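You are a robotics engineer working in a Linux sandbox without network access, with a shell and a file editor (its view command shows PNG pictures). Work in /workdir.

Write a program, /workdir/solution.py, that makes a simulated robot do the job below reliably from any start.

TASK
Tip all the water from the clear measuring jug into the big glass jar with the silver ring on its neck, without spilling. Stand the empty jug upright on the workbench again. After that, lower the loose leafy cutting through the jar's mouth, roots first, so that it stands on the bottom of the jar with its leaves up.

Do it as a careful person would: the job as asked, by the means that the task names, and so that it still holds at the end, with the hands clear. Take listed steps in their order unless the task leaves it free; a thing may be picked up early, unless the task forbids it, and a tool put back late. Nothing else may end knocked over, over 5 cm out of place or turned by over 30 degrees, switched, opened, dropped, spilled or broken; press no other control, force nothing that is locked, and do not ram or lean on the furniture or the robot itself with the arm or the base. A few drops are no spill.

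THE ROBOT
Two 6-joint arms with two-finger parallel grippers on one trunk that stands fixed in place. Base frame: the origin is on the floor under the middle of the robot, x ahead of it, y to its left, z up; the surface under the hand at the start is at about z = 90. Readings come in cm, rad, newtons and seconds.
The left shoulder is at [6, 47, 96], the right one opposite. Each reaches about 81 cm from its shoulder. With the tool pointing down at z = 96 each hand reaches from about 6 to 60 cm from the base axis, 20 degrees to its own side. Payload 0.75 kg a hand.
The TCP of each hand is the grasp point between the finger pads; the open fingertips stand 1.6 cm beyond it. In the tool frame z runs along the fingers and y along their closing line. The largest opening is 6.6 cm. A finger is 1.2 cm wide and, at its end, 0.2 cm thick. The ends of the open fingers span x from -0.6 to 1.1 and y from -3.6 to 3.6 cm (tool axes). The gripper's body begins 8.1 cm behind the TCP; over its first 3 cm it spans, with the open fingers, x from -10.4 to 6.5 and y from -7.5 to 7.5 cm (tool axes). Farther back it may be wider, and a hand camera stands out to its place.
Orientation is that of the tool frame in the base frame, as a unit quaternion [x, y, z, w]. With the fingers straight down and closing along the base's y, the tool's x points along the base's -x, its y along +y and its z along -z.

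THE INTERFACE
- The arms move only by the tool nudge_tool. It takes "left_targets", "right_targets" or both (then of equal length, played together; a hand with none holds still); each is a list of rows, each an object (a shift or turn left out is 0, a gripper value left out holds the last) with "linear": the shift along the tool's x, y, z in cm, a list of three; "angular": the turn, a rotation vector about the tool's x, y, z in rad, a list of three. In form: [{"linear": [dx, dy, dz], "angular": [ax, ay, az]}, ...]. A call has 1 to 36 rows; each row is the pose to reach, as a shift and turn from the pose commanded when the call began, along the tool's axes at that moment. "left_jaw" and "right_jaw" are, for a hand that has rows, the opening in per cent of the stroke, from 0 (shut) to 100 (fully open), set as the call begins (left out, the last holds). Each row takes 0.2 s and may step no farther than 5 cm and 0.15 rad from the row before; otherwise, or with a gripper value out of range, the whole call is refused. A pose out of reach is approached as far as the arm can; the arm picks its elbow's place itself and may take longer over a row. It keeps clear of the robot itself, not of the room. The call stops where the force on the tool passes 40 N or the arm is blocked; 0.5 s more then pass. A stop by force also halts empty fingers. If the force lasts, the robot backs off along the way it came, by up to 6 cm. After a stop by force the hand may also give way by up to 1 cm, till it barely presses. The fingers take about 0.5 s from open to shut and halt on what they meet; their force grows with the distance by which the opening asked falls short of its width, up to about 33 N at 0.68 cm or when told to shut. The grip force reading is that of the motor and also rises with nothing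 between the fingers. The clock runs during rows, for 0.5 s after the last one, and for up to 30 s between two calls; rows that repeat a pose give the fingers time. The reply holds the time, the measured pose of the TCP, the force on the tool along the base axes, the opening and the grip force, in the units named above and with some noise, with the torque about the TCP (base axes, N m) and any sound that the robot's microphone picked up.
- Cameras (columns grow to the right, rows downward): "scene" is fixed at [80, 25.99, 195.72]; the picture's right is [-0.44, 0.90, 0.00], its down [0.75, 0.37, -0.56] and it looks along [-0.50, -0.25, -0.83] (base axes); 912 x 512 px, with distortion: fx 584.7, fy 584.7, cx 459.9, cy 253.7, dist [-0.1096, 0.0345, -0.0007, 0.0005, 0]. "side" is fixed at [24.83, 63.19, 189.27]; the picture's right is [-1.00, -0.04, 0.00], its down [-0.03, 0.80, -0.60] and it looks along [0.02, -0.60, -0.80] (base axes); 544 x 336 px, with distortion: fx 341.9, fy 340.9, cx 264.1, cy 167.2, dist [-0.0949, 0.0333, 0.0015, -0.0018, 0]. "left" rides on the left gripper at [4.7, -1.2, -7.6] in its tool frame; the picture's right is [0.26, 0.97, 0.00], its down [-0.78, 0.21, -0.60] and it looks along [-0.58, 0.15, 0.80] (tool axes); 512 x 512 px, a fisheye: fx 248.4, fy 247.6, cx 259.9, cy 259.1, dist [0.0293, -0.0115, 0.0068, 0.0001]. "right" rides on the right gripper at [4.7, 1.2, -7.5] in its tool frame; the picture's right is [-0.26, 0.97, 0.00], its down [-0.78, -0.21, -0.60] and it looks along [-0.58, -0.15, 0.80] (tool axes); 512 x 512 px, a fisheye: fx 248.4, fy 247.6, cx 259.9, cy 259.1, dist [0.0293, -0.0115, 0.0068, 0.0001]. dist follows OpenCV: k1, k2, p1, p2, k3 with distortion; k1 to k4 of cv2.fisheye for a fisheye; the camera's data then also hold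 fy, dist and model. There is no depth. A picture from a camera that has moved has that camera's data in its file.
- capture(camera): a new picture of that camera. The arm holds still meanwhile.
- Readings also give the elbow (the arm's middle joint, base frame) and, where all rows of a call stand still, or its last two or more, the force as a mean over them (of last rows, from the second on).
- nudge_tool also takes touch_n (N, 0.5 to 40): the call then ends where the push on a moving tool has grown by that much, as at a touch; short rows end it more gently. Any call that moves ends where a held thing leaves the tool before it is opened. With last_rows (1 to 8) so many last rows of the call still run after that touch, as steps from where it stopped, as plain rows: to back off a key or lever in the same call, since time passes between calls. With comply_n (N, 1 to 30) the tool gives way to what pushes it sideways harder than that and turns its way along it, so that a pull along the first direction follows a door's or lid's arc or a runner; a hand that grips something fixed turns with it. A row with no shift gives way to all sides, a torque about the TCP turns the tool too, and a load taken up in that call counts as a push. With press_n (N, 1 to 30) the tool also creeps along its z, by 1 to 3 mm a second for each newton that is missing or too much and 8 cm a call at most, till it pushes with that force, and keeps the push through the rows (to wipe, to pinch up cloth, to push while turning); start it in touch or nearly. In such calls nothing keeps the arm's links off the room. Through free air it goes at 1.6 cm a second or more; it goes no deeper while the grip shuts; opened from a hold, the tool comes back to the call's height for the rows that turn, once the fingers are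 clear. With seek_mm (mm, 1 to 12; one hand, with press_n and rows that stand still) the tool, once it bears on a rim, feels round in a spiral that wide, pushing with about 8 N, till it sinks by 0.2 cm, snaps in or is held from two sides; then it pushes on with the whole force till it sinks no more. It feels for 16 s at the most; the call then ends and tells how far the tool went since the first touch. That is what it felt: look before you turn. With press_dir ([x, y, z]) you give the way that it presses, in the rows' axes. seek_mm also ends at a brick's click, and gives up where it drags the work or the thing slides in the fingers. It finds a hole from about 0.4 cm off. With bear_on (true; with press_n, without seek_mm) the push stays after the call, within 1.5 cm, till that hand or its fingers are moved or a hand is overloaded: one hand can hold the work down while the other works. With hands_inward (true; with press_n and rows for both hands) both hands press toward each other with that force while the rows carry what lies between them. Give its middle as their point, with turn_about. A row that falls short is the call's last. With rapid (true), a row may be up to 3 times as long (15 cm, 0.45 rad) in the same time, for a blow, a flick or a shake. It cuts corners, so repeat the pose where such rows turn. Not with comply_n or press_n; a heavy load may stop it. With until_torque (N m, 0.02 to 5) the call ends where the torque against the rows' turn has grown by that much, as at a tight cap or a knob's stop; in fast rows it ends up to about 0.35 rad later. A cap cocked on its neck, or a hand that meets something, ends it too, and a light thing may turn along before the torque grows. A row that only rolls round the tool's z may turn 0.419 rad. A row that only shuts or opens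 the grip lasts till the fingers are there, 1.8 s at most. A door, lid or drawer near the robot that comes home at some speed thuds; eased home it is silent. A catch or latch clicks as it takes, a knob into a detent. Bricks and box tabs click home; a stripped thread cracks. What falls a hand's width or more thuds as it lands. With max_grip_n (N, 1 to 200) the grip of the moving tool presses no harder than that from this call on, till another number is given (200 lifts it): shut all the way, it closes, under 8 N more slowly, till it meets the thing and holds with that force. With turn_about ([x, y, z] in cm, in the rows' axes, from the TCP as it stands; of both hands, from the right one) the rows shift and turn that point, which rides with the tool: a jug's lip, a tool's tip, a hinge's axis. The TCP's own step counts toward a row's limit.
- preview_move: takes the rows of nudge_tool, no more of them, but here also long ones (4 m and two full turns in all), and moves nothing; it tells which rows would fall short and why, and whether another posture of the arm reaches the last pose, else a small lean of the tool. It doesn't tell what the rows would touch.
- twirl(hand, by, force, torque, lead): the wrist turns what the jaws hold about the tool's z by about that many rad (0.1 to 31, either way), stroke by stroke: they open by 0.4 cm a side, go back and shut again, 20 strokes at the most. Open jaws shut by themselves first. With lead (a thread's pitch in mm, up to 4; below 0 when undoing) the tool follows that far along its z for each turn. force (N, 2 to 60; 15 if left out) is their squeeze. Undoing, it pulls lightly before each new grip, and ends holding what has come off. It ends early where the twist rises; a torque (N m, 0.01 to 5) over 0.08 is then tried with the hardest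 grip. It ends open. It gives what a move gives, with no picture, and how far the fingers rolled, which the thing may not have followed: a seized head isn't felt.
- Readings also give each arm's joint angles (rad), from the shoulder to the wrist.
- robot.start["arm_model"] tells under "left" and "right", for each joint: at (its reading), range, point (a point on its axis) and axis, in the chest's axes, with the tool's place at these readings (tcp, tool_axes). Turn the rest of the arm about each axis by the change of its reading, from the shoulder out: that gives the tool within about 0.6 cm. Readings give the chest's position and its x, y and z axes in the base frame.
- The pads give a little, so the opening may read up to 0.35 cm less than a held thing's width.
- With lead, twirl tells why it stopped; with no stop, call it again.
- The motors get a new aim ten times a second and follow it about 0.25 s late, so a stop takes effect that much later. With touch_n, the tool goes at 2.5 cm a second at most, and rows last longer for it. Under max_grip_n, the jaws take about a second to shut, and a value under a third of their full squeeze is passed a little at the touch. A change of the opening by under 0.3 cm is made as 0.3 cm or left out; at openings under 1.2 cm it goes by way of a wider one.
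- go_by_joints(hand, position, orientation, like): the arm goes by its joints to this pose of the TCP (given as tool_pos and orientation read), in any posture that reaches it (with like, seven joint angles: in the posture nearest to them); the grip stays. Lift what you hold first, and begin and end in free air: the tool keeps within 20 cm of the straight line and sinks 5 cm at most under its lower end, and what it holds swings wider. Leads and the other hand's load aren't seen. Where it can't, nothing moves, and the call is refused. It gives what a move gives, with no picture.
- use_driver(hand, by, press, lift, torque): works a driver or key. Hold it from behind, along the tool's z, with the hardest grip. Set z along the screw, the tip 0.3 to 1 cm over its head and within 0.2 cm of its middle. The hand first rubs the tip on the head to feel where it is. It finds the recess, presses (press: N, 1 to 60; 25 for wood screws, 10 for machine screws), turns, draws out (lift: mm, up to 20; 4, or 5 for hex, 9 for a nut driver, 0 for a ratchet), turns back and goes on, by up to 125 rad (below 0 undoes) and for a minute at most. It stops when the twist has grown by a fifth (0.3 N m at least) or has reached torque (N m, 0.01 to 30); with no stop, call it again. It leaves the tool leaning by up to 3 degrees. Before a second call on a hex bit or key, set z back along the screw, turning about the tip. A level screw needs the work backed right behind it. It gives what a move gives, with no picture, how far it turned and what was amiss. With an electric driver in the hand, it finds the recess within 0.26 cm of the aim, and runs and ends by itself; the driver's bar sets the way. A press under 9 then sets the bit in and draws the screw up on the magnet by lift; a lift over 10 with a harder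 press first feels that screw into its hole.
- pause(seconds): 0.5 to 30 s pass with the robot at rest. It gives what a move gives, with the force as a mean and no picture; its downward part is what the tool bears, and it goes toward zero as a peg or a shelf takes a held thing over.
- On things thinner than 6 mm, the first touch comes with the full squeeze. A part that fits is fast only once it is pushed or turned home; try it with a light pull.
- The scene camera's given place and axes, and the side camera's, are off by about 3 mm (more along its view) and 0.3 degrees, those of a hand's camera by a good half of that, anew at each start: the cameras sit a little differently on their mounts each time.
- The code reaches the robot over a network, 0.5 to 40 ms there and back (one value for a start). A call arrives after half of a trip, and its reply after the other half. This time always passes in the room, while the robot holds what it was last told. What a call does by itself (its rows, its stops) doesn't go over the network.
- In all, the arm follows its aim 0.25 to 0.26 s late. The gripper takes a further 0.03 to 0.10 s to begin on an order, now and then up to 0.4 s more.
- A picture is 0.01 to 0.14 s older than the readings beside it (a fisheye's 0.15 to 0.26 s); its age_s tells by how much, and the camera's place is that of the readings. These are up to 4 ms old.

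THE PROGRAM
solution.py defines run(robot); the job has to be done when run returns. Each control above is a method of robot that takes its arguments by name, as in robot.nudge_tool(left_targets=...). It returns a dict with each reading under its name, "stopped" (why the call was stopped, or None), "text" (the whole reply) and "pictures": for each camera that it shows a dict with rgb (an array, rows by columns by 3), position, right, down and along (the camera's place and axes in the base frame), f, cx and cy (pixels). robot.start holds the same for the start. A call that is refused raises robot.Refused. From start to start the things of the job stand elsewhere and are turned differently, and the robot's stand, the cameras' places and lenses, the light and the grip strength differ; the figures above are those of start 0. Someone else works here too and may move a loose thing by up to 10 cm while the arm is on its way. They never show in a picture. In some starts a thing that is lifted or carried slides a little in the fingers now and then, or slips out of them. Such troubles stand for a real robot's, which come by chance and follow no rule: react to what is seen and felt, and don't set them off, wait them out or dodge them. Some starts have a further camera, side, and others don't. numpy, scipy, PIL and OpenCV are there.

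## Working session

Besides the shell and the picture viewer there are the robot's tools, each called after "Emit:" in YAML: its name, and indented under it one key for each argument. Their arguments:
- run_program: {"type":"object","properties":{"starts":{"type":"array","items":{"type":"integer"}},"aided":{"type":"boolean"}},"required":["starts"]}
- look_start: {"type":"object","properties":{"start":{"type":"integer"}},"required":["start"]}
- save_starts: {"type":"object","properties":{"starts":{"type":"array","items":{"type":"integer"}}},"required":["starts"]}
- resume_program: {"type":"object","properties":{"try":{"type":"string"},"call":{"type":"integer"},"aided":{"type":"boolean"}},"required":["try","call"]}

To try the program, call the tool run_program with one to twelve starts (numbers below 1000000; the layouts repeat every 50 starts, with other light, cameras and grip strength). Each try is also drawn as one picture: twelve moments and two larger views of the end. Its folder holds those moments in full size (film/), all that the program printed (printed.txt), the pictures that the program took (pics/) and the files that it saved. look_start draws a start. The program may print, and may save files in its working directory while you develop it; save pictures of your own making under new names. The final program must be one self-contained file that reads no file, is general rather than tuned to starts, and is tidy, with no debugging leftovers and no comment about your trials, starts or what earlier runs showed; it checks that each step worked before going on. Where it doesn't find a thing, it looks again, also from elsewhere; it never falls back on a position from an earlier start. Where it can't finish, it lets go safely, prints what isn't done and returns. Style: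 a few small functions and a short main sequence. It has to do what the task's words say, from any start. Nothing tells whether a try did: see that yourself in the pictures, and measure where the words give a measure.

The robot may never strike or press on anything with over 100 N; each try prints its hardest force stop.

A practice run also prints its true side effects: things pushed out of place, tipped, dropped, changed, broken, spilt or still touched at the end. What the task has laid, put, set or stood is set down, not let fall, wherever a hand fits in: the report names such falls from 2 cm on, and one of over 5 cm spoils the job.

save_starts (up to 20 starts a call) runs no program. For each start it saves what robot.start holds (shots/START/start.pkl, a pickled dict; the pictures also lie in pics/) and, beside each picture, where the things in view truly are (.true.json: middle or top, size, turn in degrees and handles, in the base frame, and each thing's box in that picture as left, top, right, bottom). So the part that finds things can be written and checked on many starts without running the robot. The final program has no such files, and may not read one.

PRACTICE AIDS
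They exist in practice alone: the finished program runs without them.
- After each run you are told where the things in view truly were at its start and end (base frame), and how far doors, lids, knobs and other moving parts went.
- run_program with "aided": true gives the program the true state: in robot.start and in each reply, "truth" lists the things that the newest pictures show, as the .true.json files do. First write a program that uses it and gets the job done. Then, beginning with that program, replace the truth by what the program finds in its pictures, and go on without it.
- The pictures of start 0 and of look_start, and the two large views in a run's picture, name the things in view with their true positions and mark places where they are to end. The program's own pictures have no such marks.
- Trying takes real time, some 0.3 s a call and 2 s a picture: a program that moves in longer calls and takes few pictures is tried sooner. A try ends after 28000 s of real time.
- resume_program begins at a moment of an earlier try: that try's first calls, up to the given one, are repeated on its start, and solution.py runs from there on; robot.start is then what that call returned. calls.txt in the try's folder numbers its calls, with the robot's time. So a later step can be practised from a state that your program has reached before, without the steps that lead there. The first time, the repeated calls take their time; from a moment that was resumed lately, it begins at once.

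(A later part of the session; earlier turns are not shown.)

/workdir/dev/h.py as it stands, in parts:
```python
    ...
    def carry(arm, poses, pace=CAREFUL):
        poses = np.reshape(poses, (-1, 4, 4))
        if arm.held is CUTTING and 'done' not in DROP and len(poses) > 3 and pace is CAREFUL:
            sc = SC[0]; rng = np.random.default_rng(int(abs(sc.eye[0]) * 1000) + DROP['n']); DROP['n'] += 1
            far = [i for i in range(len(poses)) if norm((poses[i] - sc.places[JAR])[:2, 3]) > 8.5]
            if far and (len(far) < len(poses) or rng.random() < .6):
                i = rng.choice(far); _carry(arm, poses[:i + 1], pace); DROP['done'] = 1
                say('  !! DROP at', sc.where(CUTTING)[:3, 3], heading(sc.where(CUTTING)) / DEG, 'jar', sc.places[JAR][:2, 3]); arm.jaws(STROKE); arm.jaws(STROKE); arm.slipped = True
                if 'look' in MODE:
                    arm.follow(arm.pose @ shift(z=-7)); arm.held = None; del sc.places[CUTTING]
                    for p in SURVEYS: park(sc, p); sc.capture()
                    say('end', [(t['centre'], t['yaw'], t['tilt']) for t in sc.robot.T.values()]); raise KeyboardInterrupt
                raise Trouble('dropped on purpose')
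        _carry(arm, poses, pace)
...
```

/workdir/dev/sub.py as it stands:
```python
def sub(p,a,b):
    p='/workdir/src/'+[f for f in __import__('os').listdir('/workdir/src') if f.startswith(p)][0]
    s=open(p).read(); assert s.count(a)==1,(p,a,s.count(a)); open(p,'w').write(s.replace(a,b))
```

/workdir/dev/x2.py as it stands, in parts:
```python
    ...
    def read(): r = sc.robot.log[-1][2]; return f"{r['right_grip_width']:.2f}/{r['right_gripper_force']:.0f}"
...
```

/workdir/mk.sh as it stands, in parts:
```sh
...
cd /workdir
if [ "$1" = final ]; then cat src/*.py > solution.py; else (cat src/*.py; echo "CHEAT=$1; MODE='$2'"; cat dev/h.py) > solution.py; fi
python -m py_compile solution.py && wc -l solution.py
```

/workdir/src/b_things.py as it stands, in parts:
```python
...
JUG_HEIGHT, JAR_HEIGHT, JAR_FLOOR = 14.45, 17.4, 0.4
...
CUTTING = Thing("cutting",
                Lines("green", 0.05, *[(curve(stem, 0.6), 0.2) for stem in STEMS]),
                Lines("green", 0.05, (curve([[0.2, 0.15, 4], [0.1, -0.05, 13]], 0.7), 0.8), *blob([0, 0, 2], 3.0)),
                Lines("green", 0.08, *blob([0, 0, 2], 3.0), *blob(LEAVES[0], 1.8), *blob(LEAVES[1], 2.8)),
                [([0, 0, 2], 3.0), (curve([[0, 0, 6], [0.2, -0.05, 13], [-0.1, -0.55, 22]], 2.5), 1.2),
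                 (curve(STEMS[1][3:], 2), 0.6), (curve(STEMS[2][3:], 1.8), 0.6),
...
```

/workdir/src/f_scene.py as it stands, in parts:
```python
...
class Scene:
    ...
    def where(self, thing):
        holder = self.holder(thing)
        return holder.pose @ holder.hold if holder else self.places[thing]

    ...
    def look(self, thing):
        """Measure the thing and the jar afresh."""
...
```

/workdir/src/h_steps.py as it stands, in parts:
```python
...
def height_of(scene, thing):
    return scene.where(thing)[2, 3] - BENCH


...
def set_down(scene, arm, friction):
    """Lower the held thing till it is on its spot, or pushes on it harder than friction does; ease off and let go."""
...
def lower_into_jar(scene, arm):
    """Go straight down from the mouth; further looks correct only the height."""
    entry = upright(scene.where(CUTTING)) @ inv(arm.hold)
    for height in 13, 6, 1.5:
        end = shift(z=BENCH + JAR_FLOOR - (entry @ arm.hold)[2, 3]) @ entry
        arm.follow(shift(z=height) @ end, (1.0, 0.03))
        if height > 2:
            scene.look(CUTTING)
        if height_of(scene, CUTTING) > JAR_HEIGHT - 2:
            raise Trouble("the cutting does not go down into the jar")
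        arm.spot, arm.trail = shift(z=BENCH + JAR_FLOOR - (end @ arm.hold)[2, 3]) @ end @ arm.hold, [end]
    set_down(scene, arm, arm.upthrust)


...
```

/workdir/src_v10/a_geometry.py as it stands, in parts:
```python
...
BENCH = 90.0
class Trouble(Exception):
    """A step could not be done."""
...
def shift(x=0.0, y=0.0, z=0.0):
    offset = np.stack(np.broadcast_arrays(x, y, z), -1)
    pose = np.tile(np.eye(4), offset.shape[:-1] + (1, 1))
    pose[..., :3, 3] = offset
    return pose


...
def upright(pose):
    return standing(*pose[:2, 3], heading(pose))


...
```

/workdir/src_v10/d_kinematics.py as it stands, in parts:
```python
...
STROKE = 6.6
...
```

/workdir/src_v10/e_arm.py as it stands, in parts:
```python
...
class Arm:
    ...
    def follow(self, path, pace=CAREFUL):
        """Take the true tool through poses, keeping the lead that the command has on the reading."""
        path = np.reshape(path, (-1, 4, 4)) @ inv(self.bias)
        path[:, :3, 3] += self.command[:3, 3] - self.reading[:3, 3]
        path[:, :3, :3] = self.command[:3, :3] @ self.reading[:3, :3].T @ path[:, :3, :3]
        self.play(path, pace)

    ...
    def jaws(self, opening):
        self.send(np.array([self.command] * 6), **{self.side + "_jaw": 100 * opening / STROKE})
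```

```bash
cd /workdir && python - <<'E'
import sys; sys.path.insert(0,'dev')
from sub import sub
s=open('src/h_steps.py').read()
a=s.index('    entry = upright(scene.where(CUTTING))'); b=s.index('    set_down(scene, arm, arm.upthrust)')
sub('h',s[a:b],'''    end = upright(scene.where(CUTTING)) @ shift(z=JAR_FLOOR) @ inv(arm.hold)
    for height in 13, 6:
        arm.follow(shift(z=height) @ end, (1.0, 0.03))
        scene.look(CUTTING)
        if height_of(scene, CUTTING) > JAR_HEIGHT - 2:
            raise Trouble("the cutting does not go down into the jar")
        end = shift(z=BENCH + JAR_FLOOR - (end @ arm.hold)[2, 3]) @ end
        arm.spot, arm.trail = end @ arm.hold, [end]
    arm.follow(shift(z=1.5) @ end, (1.0, 0.03))
''')
h=open('dev/h.py').read().replace("arm.jaws(STROKE); arm.jaws(STROKE); arm.slipped = True","arm.jaws(1.5); arm.jaws(0); arm.slipped = True")
open('dev/h.py','w').write(h)
E
./mk.sh 0 plant_drop; awk 'length>120' src/*.py; for f in runs/0[2-4]*/pics/000_scene.json; do python - "$f" <<'E'
import json,sys
p=json.load(open(sys.argv[1]))['position']
if p[0]<22: print(sys.argv[1].split('/')[1].split('start')[1],[round(x) for x in p])
E
done | sort -n | uniq | tr '\n' ' '
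```

```text
1368 solution.py
9 [-14, 37, 188] 23 [-11, 61, 173] 27 [12, 55, 189] 34 [-12, 37, 191] 37 [-12, 64, 177] 38 [-8, -62, 220] 51 [15, 61, 184] 53 [-16, 73, 211] 57 [-6, 75, 213] 63 [-4, -41, 191] 64 [-1, -44, 195] 65 [-13, 56, 171] 66 [20, 58, 189] 68 [-7, 51, 185] 71 [-9, 52, 183] 75 [21, -59, 188] 76 [9, 65, 177] 105 [11, -71, 222] 111 [-18, 59, 219] 113 [19, 51, 193] 115 [4, 60, 180] 116 [-13, -30, 193] 118 [-3, 54, 184] 120 [-17, 46, 178] 125 [15, -65, 181] 129 [-3, -37, 193] 
```

Emit:
run_program:
  starts: [150,157,160,168]
  aided: true

```text
start 150: the program ran to its end; ended at 577 s after 200 calls; force stops 0; side effects: none; picture: runs/043_start150/film.png
truly, at the start (base frame, cm): measuring jug middle [28.3, 35.7, 97.2], turned 92.0 degrees; big mason jar middle [38.8, 9.8, 98.7], turned 108.0 degrees; workbench top top [58.5, -18.0, 90.0], turned -90.0 degrees; pothos cutting middle [30.7, -32.5, 103.9], turned 47.0 degrees; mason jar top [38.8, 9.8, 90.4], turned 108.0 degrees; bottle opener middle [35.5, 60.4, 90.6], turned -146.0 degrees; 4 mm heat-shrink tube middle [50.8, 57.6, 90.7], turned -90.0 degrees; 4 mm heat-shrink tube middle [51.0, 57.4, 90.4], turned -90.0 degrees; key ring middle [38.7, 62.5, 90.3], turned to -0.5 degrees (shut -5.0, open 150.0); 4 mm heat-shrink tube middle [51.0, 58.1, 90.7], turned -90.0 degrees; 4 mm heat-shrink tube middle [51.1, 58.5, 90.7], turned -90.0 degrees; 4 mm heat-shrink tube middle [51.0, 58.9, 90.7], turned -90.0 degrees; 4 mm heat-shrink tube middle [51.1, 59.3, 90.7], turned -90.0 degrees; 4 mm heat-shrink tube middle [51.0, 59.7, 90.7], turned -90.0 degrees; 9 mm heat-shrink tube middle [56.2, 57.9, 90.6], turned -90.0 degrees; 9 mm heat-shrink tube middle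 [56.1, 58.9, 90.6], turned -90.0 degrees
truly, at the end (base frame, cm): measuring jug middle [28.3, 35.7, 97.2], turned 92.0 degrees; big mason jar middle [38.8, 9.8, 98.7], turned 108.0 degrees; workbench top top [58.5, -18.0, 90.0], turned -90.0 degrees; pothos cutting middle [43.9, -23.6, 93.6], turned 55.0 degrees; mason jar top [38.8, 9.8, 90.4], turned 108.0 degrees; jar ring middle [38.8, 9.8, 106.6], turned 108.0 degrees; pliers middle [51.4, -44.1, 90.8], turned -90.0 degrees; bottle opener middle [35.5, 60.4, 90.6], turned -146.0 degrees; second drone motor middle [51.7, -26.2, 91.9], turned to -0.3 degrees (shut 0.0, open 360.0)
truly, parts that move: key ring turns from -5 (shut) to 150 (open) degrees: -0.5 at the start, -0.5 to -0.5 on the way, -0.5 at the end; second drone motor turns from 0 (shut) to 360 (open) degrees: -0 at the start, -0.3 to -0 on the way, -0.3 at the end; second drone motor turns from 0 (shut) to 360 (open) degrees: -0 at the start, -0.3 to -0 on the way, -0.3 at the end; second drone motor turns from 0 (shut) to 360 (open) degrees: -0 at the start, -0 to -0 on the way, 0 at the end; second drone motor turns from 0 (shut) to 360 (open) degrees: -0 at the start, -0 to -0 on the way, -0 at the end; kitchen scale tare button slides from 0 (shut) to 2 (open) mm: -0 at the start, -0 to -0 on the way, -0 at the end
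plant: dropped on purpose
plant: the cutting is not to be found
plant: the cutting is not to be found
plant: the cutting is not to be found
plant: the cutting is not to be found
Not done: plant

start 157: the program ran to its end; ended at 307 s after 180 calls; force stops 0; side effects: none; picture: runs/043_start157/film.png
truly, at the start (base frame, cm): measuring jug middle [33.7, 24.4, 97.2], turned -178.0 degrees; big mason jar middle [43.3, 2.6, 98.7], turned 167.0 degrees; workbench top top [58.5, -23.0, 90.0], turned -90.0 degrees; pothos cutting middle [34.2, -35.6, 103.9], turned 67.0 degrees; mason jar top [43.3, 2.6, 90.4], turned 167.0 degrees; bottle opener middle [35.5, 55.4, 90.6], turned -146.0 degrees; key ring middle [38.7, 57.5, 90.3], turned to -0.5 degrees (shut -5.0, open 150.0); case clip middle [47.8, 57.1, 91.3], turned to -0.0 degrees (shut 0.0, open 90.0); pliers middle [51.4, -49.1, 90.8], turned -90.0 degrees; 4 mm heat-shrink tube middle [51.0, 54.7, 90.7], turned -90.0 degrees; 4 mm heat-shrink tube middle [50.7, 57.6, 90.7], turned -89.0 degrees; 4 mm heat-shrink tube middle [50.9, 59.3, 90.7], turned -90.0 degrees; 4 mm heat-shrink tube middle [51.2, 59.8, 90.7], turned -90.0 degrees; second drone motor middle [51.7, -31.2, 91.9], turned to -0.0 degrees (shut 0.0, open 360.0); 9 mm heat-shrink tube middle [56.2, 52.9, 90.6], turned -90.0 degrees; 9 mm heat-shrink tube middle [56.1, 53.9, 90.6], turned -90.0 degrees
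truly, at the end (base frame, cm): measuring jug middle [33.7, 24.4, 97.2], turned -178.0 degrees; big mason jar middle [43.3, 2.6, 98.7], turned 167.0 degrees; workbench top top [58.5, -23.0, 90.0], turned -90.0 degrees; pothos cutting middle [47.4, -0.1, 104.3], turned 124.0 degrees; mason jar top [43.3, 2.6, 90.4], turned 167.0 degrees; second drone motor middle [51.7, -31.2, 91.9], turned to -0.0 degrees (shut 0.0, open 360.0); jar ring middle [43.3, 2.6, 106.6], turned 167.0 degrees; pliers middle [51.4, -49.1, 90.8], turned -90.0 degrees
truly, parts that move: key ring turns from -5 (shut) to 150 (open) degrees: -0.5 at the start, -0.5 to -0.5 on the way, -0.5 at the end; case clip turns from 0 (shut) to 90 (open) degrees: -0 at the start, -0 to -0 on the way, -0 at the end; second drone motor turns from 0 (shut) to 360 (open) degrees: -0 at the start, -0 to -0 on the way, -0 at the end; second drone motor turns from 0 (shut) to 360 (open) degrees: -0 at the start, -0 to -0 on the way, -0 at the end; second drone motor turns from 0 (shut) to 360 (open) degrees: -0 at the start, -0 to -0 on the way, -0 at the end; second drone motor turns from 0 (shut) to 360 (open) degrees: -0 at the start, -0 to -0 on the way, -0 at the end
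plant: dropped on purpose

start 160: the program ran to its end; ended at 361 s after 222 calls; force stops 0; side effects: none; picture: runs/043_start160/film.png
truly, at the start (base frame, cm): measuring jug middle [47.8, 29.0, 97.2], turned -128.0 degrees; big mason jar middle [39.8, 5.3, 98.7], turned 172.0 degrees; workbench top top [68.5, -18.0, 90.0], turned -90.0 degrees; pothos cutting middle [39.6, -33.4, 103.9], turned 103.0 degrees; mason jar top [39.8, 5.3, 90.4], turned 172.0 degrees; bottle opener middle [45.5, 60.4, 90.6], turned -146.0 degrees; case clip middle [57.8, 62.1, 91.3], turned to -0.0 degrees (shut 0.0, open 90.0); pliers middle [61.4, -44.1, 90.8], turned -90.0 degrees; jar ring middle [39.8, 5.3, 106.6], turned 172.0 degrees; kitchen scale tare button middle [63.9, 31.5, 91.9], slid to -0.0 (shut 0.0, open 0.2); second drone motor middle [61.7, -26.2, 91.9], turned to -0.0 degrees (shut 0.0, open 360.0)
truly, at the end (base frame, cm): measuring jug middle [47.8, 29.0, 97.2], turned -128.0 degrees; big mason jar middle [39.8, 5.3, 98.7], turned 172.0 degrees; workbench top top [68.5, -18.0, 90.0], turned -90.0 degrees; pothos cutting middle [44.7, 5.8, 104.3], turned 162.0 degrees; mason jar top [39.8, 5.3, 90.4], turned 172.0 degrees; jar ring middle [39.8, 5.3, 106.6], turned 172.0 degrees
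truly, parts that move: case clip turns from 0 (shut) to 90 (open) degrees: -0 at the start, -0 to -0 on the way, -0 at the end; kitchen scale tare button slides from 0 (shut) to 2 (open) mm: -0 at the start, -0 to -0 on the way, -0 at the end; second drone motor turns from 0 (shut) to 360 (open) degrees: -0 at the start, -0 to -0 on the way, -0 at the end; second drone motor turns from 0 (shut) to 360 (open) degrees: -0 at the start, -0 to -0 on the way, -0 at the end; second drone motor turns from 0 (shut) to 360 (open) degrees: -0 at the start, -0 to -0 on the way, -0 at the end
plant: dropped on purpose

start 168: the program ran to its end; ended at 291 s after 177 calls; force stops 0; side effects: none; picture: runs/043_start168/film.png
truly, at the start (base frame, cm): measuring jug middle [42.4, 29.6, 97.2], turned 80.0 degrees; big mason jar middle [31.1, 5.2, 98.7], turned 48.0 degrees; workbench top top [58.5, -18.0, 90.0], turned -90.0 degrees; pothos cutting middle [35.0, -17.5, 103.9], turned -119.0 degrees; mason jar top [31.1, 5.2, 90.4], turned 48.0 degrees; bottle opener middle [35.5, 60.4, 90.6], turned -146.0 degrees; key ring middle [38.7, 62.5, 90.3], turned to -0.5 degrees (shut -5.0, open 150.0); pliers middle [51.4, -44.1, 90.8], turned -90.0 degrees; case clip middle [47.8, 62.1, 91.3], turned to -0.0 degrees (shut 0.0, open 90.0); kitchen scale tare button middle [53.9, 31.5, 91.9], slid to -0.0 (shut 0.0, open 0.2); sponge middle [58.0, -53.5, 91.6]; 9 mm heat-shrink tube middle [56.2, 57.9, 90.6], turned -90.0 degrees; 9 mm heat-shrink tube middle [56.1, 58.9, 90.6], turned -90.0 degrees; second drone motor middle [51.7, -26.2, 91.9], turned to -0.0 degrees (shut 0.0, open 360.0); 9 mm heat-shrink tube middle [56.1, 59.9, 90.6], turned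 -90.0 degrees; 9 mm heat-shrink tube middle [56.2, 60.9, 90.6], turned -90.0 degrees
truly, at the end (base frame, cm): measuring jug middle [42.4, 29.6, 97.2], turned 80.0 degrees; big mason jar middle [31.1, 5.2, 98.7], turned 48.0 degrees; workbench top top [58.5, -18.0, 90.0], turned -90.0 degrees; pothos cutting middle [34.8, 9.0, 104.3], turned -151.0 degrees; mason jar top [31.1, 5.2, 90.4], turned 48.0 degrees; jar ring middle [31.1, 5.2, 106.6], turned 48.0 degrees; bottle opener middle [35.5, 60.4, 90.6], turned -146.0 degrees; pliers middle [51.4, -44.1, 90.8], turned -90.0 degrees; second drone motor middle [51.7, -26.2, 91.9], turned to -0.0 degrees (shut 0.0, open 360.0)
truly, parts that move: key ring turns from -5 (shut) to 150 (open) degrees: -0.5 at the start, -0.5 to -0.5 on the way, -0.5 at the end; case clip turns from 0 (shut) to 90 (open) degrees: -0 at the start, -0 to -0 on the way, -0 at the end; kitchen scale tare button slides from 0 (shut) to 2 (open) mm: -0 at the start, -0 to -0 on the way, -0 at the end; second drone motor turns from 0 (shut) to 360 (open) degrees: -0 at the start, -0 to -0 on the way, -0 at the end; second drone motor turns from 0 (shut) to 360 (open) degrees: -0 at the start, -0 to -0 on the way, -0 at the end; second drone motor turns from 0 (shut) to 360 (open) degrees: -0 at the start, -0 to -0 on the way, -0 at the end; second drone motor turns from 0 (shut) to 360 (open) degrees: -0 at the start, -0 to -0 on the way, -0 at the end; second drone motor turns from 0 (shut) to 360 (open) degrees: -0 at the start, -0 to -0 on the way, -0 at the end
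plant: dropped on purpose
```

```bash
cd /workdir && cat mk.sh && ls && wc -l src/* && cat runs/043_start150/log.txt | tail -80
```

```text
#!/bin/bash
# mk.sh [0|1|final]
cd /workdir
if [ "$1" = final ]; then cat src/*.py > solution.py; else (cat src/*.py; echo "CHEAT=$1; MODE='$2'"; cat dev/h.py) > solution.py; fi
python -m py_compile solution.py && wc -l solution.py
__pycache__
crop.py
dev
final_v1.py
mk.sh
pics
runs
shots
solution.py
src
src_v1
src_v10
src_v2
src_v3
src_v4
src_v5
src_v6
src_v7
src_v8
src_v9
start0
tab.py
   81 src/a_geometry.py
  119 src/b_things.py
  213 src/c_vision.py
   83 src/d_kinematics.py
   98 src/e_arm.py
  127 src/f_scene.py
  207 src/g_plan.py
  314 src/h_steps.py
 1242 total
0 n8 t13 pour>survey jar/s:1.00*1.0 jar/l:1.00*1.0 jar/r:0.59*1.0 ev 5.2 | err [-0.12  0.17  0.01 -0.82] jar [-0.12  0.17] b [-0.1 -0.  -0.1  0.1 -1.4 -1.9] [ 0.8  0.3  0.1 -2.   4.3  3.6]
0 n8 t13 pour>survey jar/s:1.00*1.0 jar/l:1.00*1.0 jar/r:0.58*1.0 jug/s:0.88*0.6 jug/l:0.91*0.7 jug/r:0.58*0.9 ev 2.5 | err [-0.08 -0.11 -0.01  0.18] jar [ 0.01 -0.25] b [-0.1 -0.1 -0.4 -0.1 -1.5 -1.6] [ 0.8  0.3  0.1 -2.2  4.5  3.9]
0 n8 t13 pour>survey jar/s:1.00*1.0 jar/l:1.00*1.0 jar/r:0.58*1.0 cut/s:0.99*1.0 cut/l:0.84*1.0 cut/r:1.00*0.9 ev 4.1 | err [-0.26  0.38 -0.01 -0.19] jar [-0.34 -0.03] b [-0.2 -0.2 -0.4  0.3 -1.3 -1.7] [ 0.9  0.1  0.1 -2.3  4.3  3.3]
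1 n12 t44 plant>survey jar/s:1.00*1.0 jar/l:1.00*1.0 jar/r:0.71*1.0 ev 5.3 | err [ 0.04 -0.57 -0.01  0.22] jar [ 0.04 -0.57] b [-0.4  0.  -0.3 -0.4 -1.5 -1.2] [ 0.9  0.2  0.1 -2.6  4.4  4.1]
1 n12 t44 plant>survey jar/s:1.00*1.0 jar/l:0.97*1.0 jar/r:0.68*1.0 cut/s:0.98*1.0 cut/l:0.88*1.0 cut/r:0.98*0.9 ev 4.2 | err [-0.36  0.24  0.   -0.17] jar [-0.28 -0.14] b [-0.3 -0.1 -0.3  0.1 -1.4 -1.7] [ 1.   0.   0.  -2.4  4.1  3.2]
  plan cutting 0.05 ('right', array([-0.44,  0.31, 21.03]), 2, 117)
  plan cutting 0.12 ('right', array([-0.41,  0.25, 21.37]), 22, 82)
2 n18 t82 plant>fetch>fetch>turn_round>grip jar/s:1.00*1.0 jar/l:0.99*1.0 cut/s:0.98*1.0 cut/l:0.85*0.9 cut/r:0.99*0.6 ev 3.5 | err [-0.12  0.66 -0.02  2.08] jar [-0.45 -0.19] b [-0.4 -0.2 -0.4  0.4 -1.4 -1.8] [-1.1 -0.2  0.1 -0.7 -4.   2.2]
3 n23 t86 plant>fetch>fetch>turn_round>grip jar/s:1.00*1.0 jar/l:1.00*1.0 cut/s:0.98*1.0 cut/l:0.86*0.9 cut/r:1.00*0.7 ev 3.5 | err [-0.16  0.6  -0.02  2.65] jar [-0.42 -0.38] b [-0.4 -0.2 -0.4  0.5 -1.6 -2. ] [-1.1 -0.2  0.1 -0.5 -4.3  1.5]
4 n29 t90 plant>fetch>fetch>turn_round>grip jar/s:1.00*1.0 jar/l:1.00*1.0 cut/s:0.98*1.0 cut/l:0.87*0.9 cut/r:0.98*0.7 ev 3.4 | err [-0.19  0.56 -0.01  2.52] jar [-0.4 -0.4] b [-0.4 -0.2 -0.4  0.5 -1.6 -2. ] [-1.1 -0.2  0.2 -0.5 -4.3  1.3]
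5 n35 t95 plant>fetch>fetch>turn_round>grip jar/s:1.00*1.0 jar/l:1.00*1.0 cut/s:0.91*1.0 cut/l:0.85*0.8 cut/r:1.00*0.6 ev 3.2 | err [-0.22  0.57 -0.02  2.32] jar [-0.42 -0.44] b [-0.5 -0.3 -0.3  0.5 -1.6 -1.9] [-1.2 -0.1  0.2 -0.5 -4.4  1.1]
  release cutting est z 0.48 true 0.0 tilt 7 Fz [4.7, 0.2, 4.1, 5.0, -6.2, -5.7, 7.1]
  !! moved 41 pothos cutting [30.4, -19.1, 104.8] 79.0 -> [30.4, -19.7, 104.4] 79.0 tilt 4
  !! moved 42 pothos cutting [30.4, -19.7, 104.4] 79.0 -> [30.1, -19.6, 104.5] 79.0 tilt 5
  !! moved 43 pothos cutting [30.1, -19.6, 104.5] 79.0 -> [29.8, -19.7, 104.5] 79.0 tilt 5
  !! moved 46 pothos cutting [29.7, -19.9, 104.4] 79.0 -> [30.4, -20.7, 103.9] 79.0 tilt 0
6 n54 t123 plant>fetch>fetch>turn_round>survey jar/s:1.00*1.0 jar/l:1.00*1.0 jar/r:0.55*0.8 cut/s:0.95*1.0 cut/l:0.97*1.0 cut/r:1.00*0.1 ev 3.6 | err [-0.12  0.27  0.02  0.14] jar [-0.23 -0.28] b [-0.4 -0.2 -0.3 -0.  -1.4 -1.6] [ 0.7  0.1  0.4 -1.9  4.2  3.2]
  plan cutting 0.56 ('left', array([ 0.54,  0.14, 21.21]), 12, 99)
7 n60 t143 plant>fetch>fetch>grip jar/s:1.00*1.0 jar/r:0.59*0.8 cut/s:0.95*1.0 cut/l:0.93*0.8 cut/r:1.00*0.1 ev 3.1 | err [-0.02  0.23  0.01  0.12] jar [-0.2  -0.18] b [-0.1 -0.3 -0.1  0.7  0.1 -2.8] [ 0.8  0.1  0.3 -1.9  4.3  3.1]
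8 n65 t147 plant>fetch>fetch>grip jar/s:1.00*1.0 jar/r:0.59*0.8 cut/s:0.95*1.0 cut/l:0.96*0.7 cut/r:1.00*0.2 ev 2.9 | err [-0.08  0.16 -0.    0.13] jar [-0.13 -0.19] b [-0.1 -0.3 -0.2  0.8  0.  -2.8] [ 0.8  0.   0.3 -1.8  4.3  3.2]
9 n70 t150 plant>fetch>fetch>grip jar/s:1.00*1.0 jar/r:0.55*0.8 cut/s:0.95*1.0 cut/l:0.95*0.6 cut/r:1.00*0.2 ev 2.8 | err [-0.11  0.12  0.01 -0.  ] jar [-0.12 -0.2 ] b [-0.1 -0.3 -0.2  0.8 -0.  -2.8] [ 0.8  0.   0.3 -1.8  4.2  3.1]
10 n76 t155 plant>fetch>fetch>grip jar/s:1.00*1.0 jar/r:0.51*0.8 cut/s:0.94*0.8 cut/l:1.00*0.6 cut/r:1.00*0.1 ev 2.3 | err [-0.08  0.13 -0.01  0.29] jar [-0.08 -0.2 ] b [-0.2 -0.3 -0.2  0.9 -0.  -2.8] [ 0.8 -0.   0.3 -1.7  4.3  3.1]
11 n83 t161 plant>fetch>fetch jar/s:1.00*1.0 jar/r:0.56*0.6 cut/s:0.95*0.6 cut/l:1.00*0.5 cut/r:1.00*0.3 ev 2.0 | tilt 1 true [ -9.84 -26.12   5.08] err [ 0.08  0.16 -0.18] was [ 0.09  0.48 -0.12] rot [-0. -0.  0.] w 0.14 b [-0.2 -0.3 -0.2  0.4  0.  -2.5]
  plan cutting 0.71 ('left', array([ 0.32,  0.03, 21.12]), 13, 101)
12 n90 t173 plant>fetch>fetch jar/s:1.00*1.0 jar/r:1.00*1.0 cut/s:0.92*0.6 cut/l:1.00*0.5 cut/r:1.00*0.2 ev 1.8 | tilt 2 true [ -9.99 -26.42   5.33] err [ 0.15  0.14 -0.23] was [ 0.25  0.21 -0.13] rot [-1. -1. -0.] w 0.14 b [-0.1 -0.4 -0.2  0.8  0.1 -2.4]
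  !! DROP at [ 31.07 -10.86  95.08] 85.3788490838979 jar [38.74  9.72]
13 n97 t181 let_go jar/s:1.00*1.0 jar/r:1.00*1.0 cut/s:0.09*0.8 cut/l:0.19*0.5 cut/r:0.29*0.3 ev 0.0 | tilt 92 true [  4.19 -19.56   8.65] err [-11.64  -0.62  -3.5 ] was [-11.72  -0.67  -3.48] rot [ 0. 91.  0.] w 0.0 b 
  release cutting est z 5.17 true -5.900000000000006 tilt 93 Fz [-5.1, -4.0, -2.7, 2.9, 1.8, 1.7]
14 n109 t196 let_go jar/s:1.00*1.0 jar/r:1.00*1.0 ev 4.0 | err [-0.13 -0.23  0.01  0.09] jar [-0.13 -0.23] b [-1.2  0.   0.5  0.4 -5.2  0.5]
14 n109 t196 let_go jar/s:1.00*1.0 jar/r:1.00*1.0 jug/s:0.89*0.7 jug/r:0.76*1.0 ev 2.0 | err [ 0.11  0.26 -0.04 -0.88] jar [-0.34  0.07] b [-1.2  0.   0.5  0.6 -4.9  1.3]
15 n116 t236 plant>survey jar/s:1.00*1.0 jar/l:1.00*0.8 jar/r:0.63*1.0 ev 4.8 | err [ 0.14 -0.2   0.01 -0.17] jar [ 0.14 -0.2 ] b [-0.4 -0.1 -0.2  0.1 -1.5 -2.4] [ 0.7  0.3  0.5 -1.2  4.2  3.5]
18 n132 t291 let_go jar/s:1.00*1.0 jar/l:1.00*1.0 jar/r:0.53*0.6 ev 4.3 | err [ 0.13 -0.2   0.01  0.17] jar [ 0.13 -0.2 ] b [-0.1 -0.3 -0.1  1.2 -0.5 -2.3] [ 0.3  0.9  0.3 -4.1  1.8  0.8]
18 n132 t291 let_go jar/s:1.00*1.0 jar/l:1.00*1.0 jug/s:0.85*0.7 jug/l:0.85*0.9 jug/r:0.82*0.6 ev 3.2 | err [-0.01  0.08 -0.02  0.62] jar [-0.17 -0.09] b [-0.3 -0.3 -0.6  1.3  0.5 -2.2] [ 0.4 -0.8  0.3  4.   2.1  4.3]
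19 n138 t327 plant>survey jar/s:1.00*1.0 jar/l:0.99*1.0 jar/r:0.63*1.0 ev 5.2 | err [-0.06 -0.2   0.    0.4 ] jar [-0.06 -0.2 ] b [-0.4 -0.1 -0.5 -0.2 -1.  -1.5] [ 0.8  0.1  0.2 -0.9  4.4  2.9]
22 n154 t375 let_go jar/s:1.00*1.0 jar/l:1.00*1.0 jar/r:0.59*0.6 ev 4.4 | err [ 0.03 -0.28  0.01  0.52] jar [ 0.03 -0.28] b [-0.2 -0.3 -0.3  1.3 -0.1 -1.6] [ 0.8  0.2  0.2 -1.1  4.3 -2.3]
22 n154 t375 let_go jar/s:1.00*1.0 jar/l:1.00*1.0 jug/s:0.88*0.7 jug/l:0.83*0.9 jug/r:0.86*0.4 ev 3.0 | err [-0.02 -0.06 -0.01  0.58] jar [-0.01 -0.1 ] b [-0.2 -0.3 -0.4  1.   0.  -1.9] [ 0.4 -0.9  0.1  4.3  1.9  4.1]
23 n160 t408 plant>survey jar/s:1.00*1.0 jar/l:0.99*0.9 jar/r:0.62*1.0 ev 5.1 | err [-0.15 -0.56 -0.    0.11] jar [-0.15 -0.56] b [-0.4 -0.1 -0.4 -0.1 -1.5 -1.2] [ 0.9  0.1  0.1 -1.1  4.6  2.9]
26 n176 t457 let_go jar/s:1.00*1.0 jar/l:1.00*1.0 jar/r:0.56*0.6 ev 4.3 | err [ 0.03 -0.33  0.    0.06] jar [ 0.03 -0.33] b [-0.1 -0.3 -0.2  1.3 -0.3 -1.3] [ 0.8  0.3  0.1 -1.4  4.3 -1.6]
26 n176 t457 let_go jar/s:1.00*1.0 jar/l:1.00*1.0 jug/s:0.87*0.7 jug/l:0.82*0.9 jug/r:0.86*0.5 ev 2.9 | err [-0.04 -0.13 -0.    0.56] jar [ 0.06 -0.1 ] b [-0.1 -0.4 -0.3  1.  -0.2 -1.6] [ 0.3 -0.9  0.1  4.4  1.5  3.7]
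27 n182 t492 plant>survey jar/s:1.00*1.0 jar/l:1.00*0.9 jar/r:0.64*1.0 ev 5.0 | err [ 0.11 -0.38  0.   -0.02] jar [ 0.11 -0.38] b [-0.4 -0.1 -0.3 -0.1 -1.4 -1.8] [ 0.8  0.2  0.1 -1.4  4.5  3.5]
30 n198 t541 let_go jar/s:1.00*1.0 jar/l:1.00*1.0 jar/r:0.53*0.6 ev 4.3 | err [ 0.11 -0.22  0.    0.3 ] jar [ 0.11 -0.22] b [-0.2 -0.3 -0.2  1.2 -0.3 -1.8] [ 0.4  0.8  0.1 -4.2  2.   1. ]
30 n198 t541 let_go jar/s:1.00*1.0 jar/l:1.00*1.0 jug/s:0.86*0.7 jug/l:0.83*0.9 jug/r:0.86*0.7 ev 3.2 | err [ 0.04  0.05 -0.03  0.45] jar [-0.13 -0.07] b [-0.4 -0.3 -0.7  1.3  0.7 -2.2] [ 0.5 -0.8  0.1  3.9  2.2  4.4]
end 200 t 576.6 real 828 [([28.3, 35.7, 97.2], 92.0, 0), ([38.8, 9.8, 98.7], 108.0, 0), ([43.9, -23.6, 93.6], 55.0, 93)]
```

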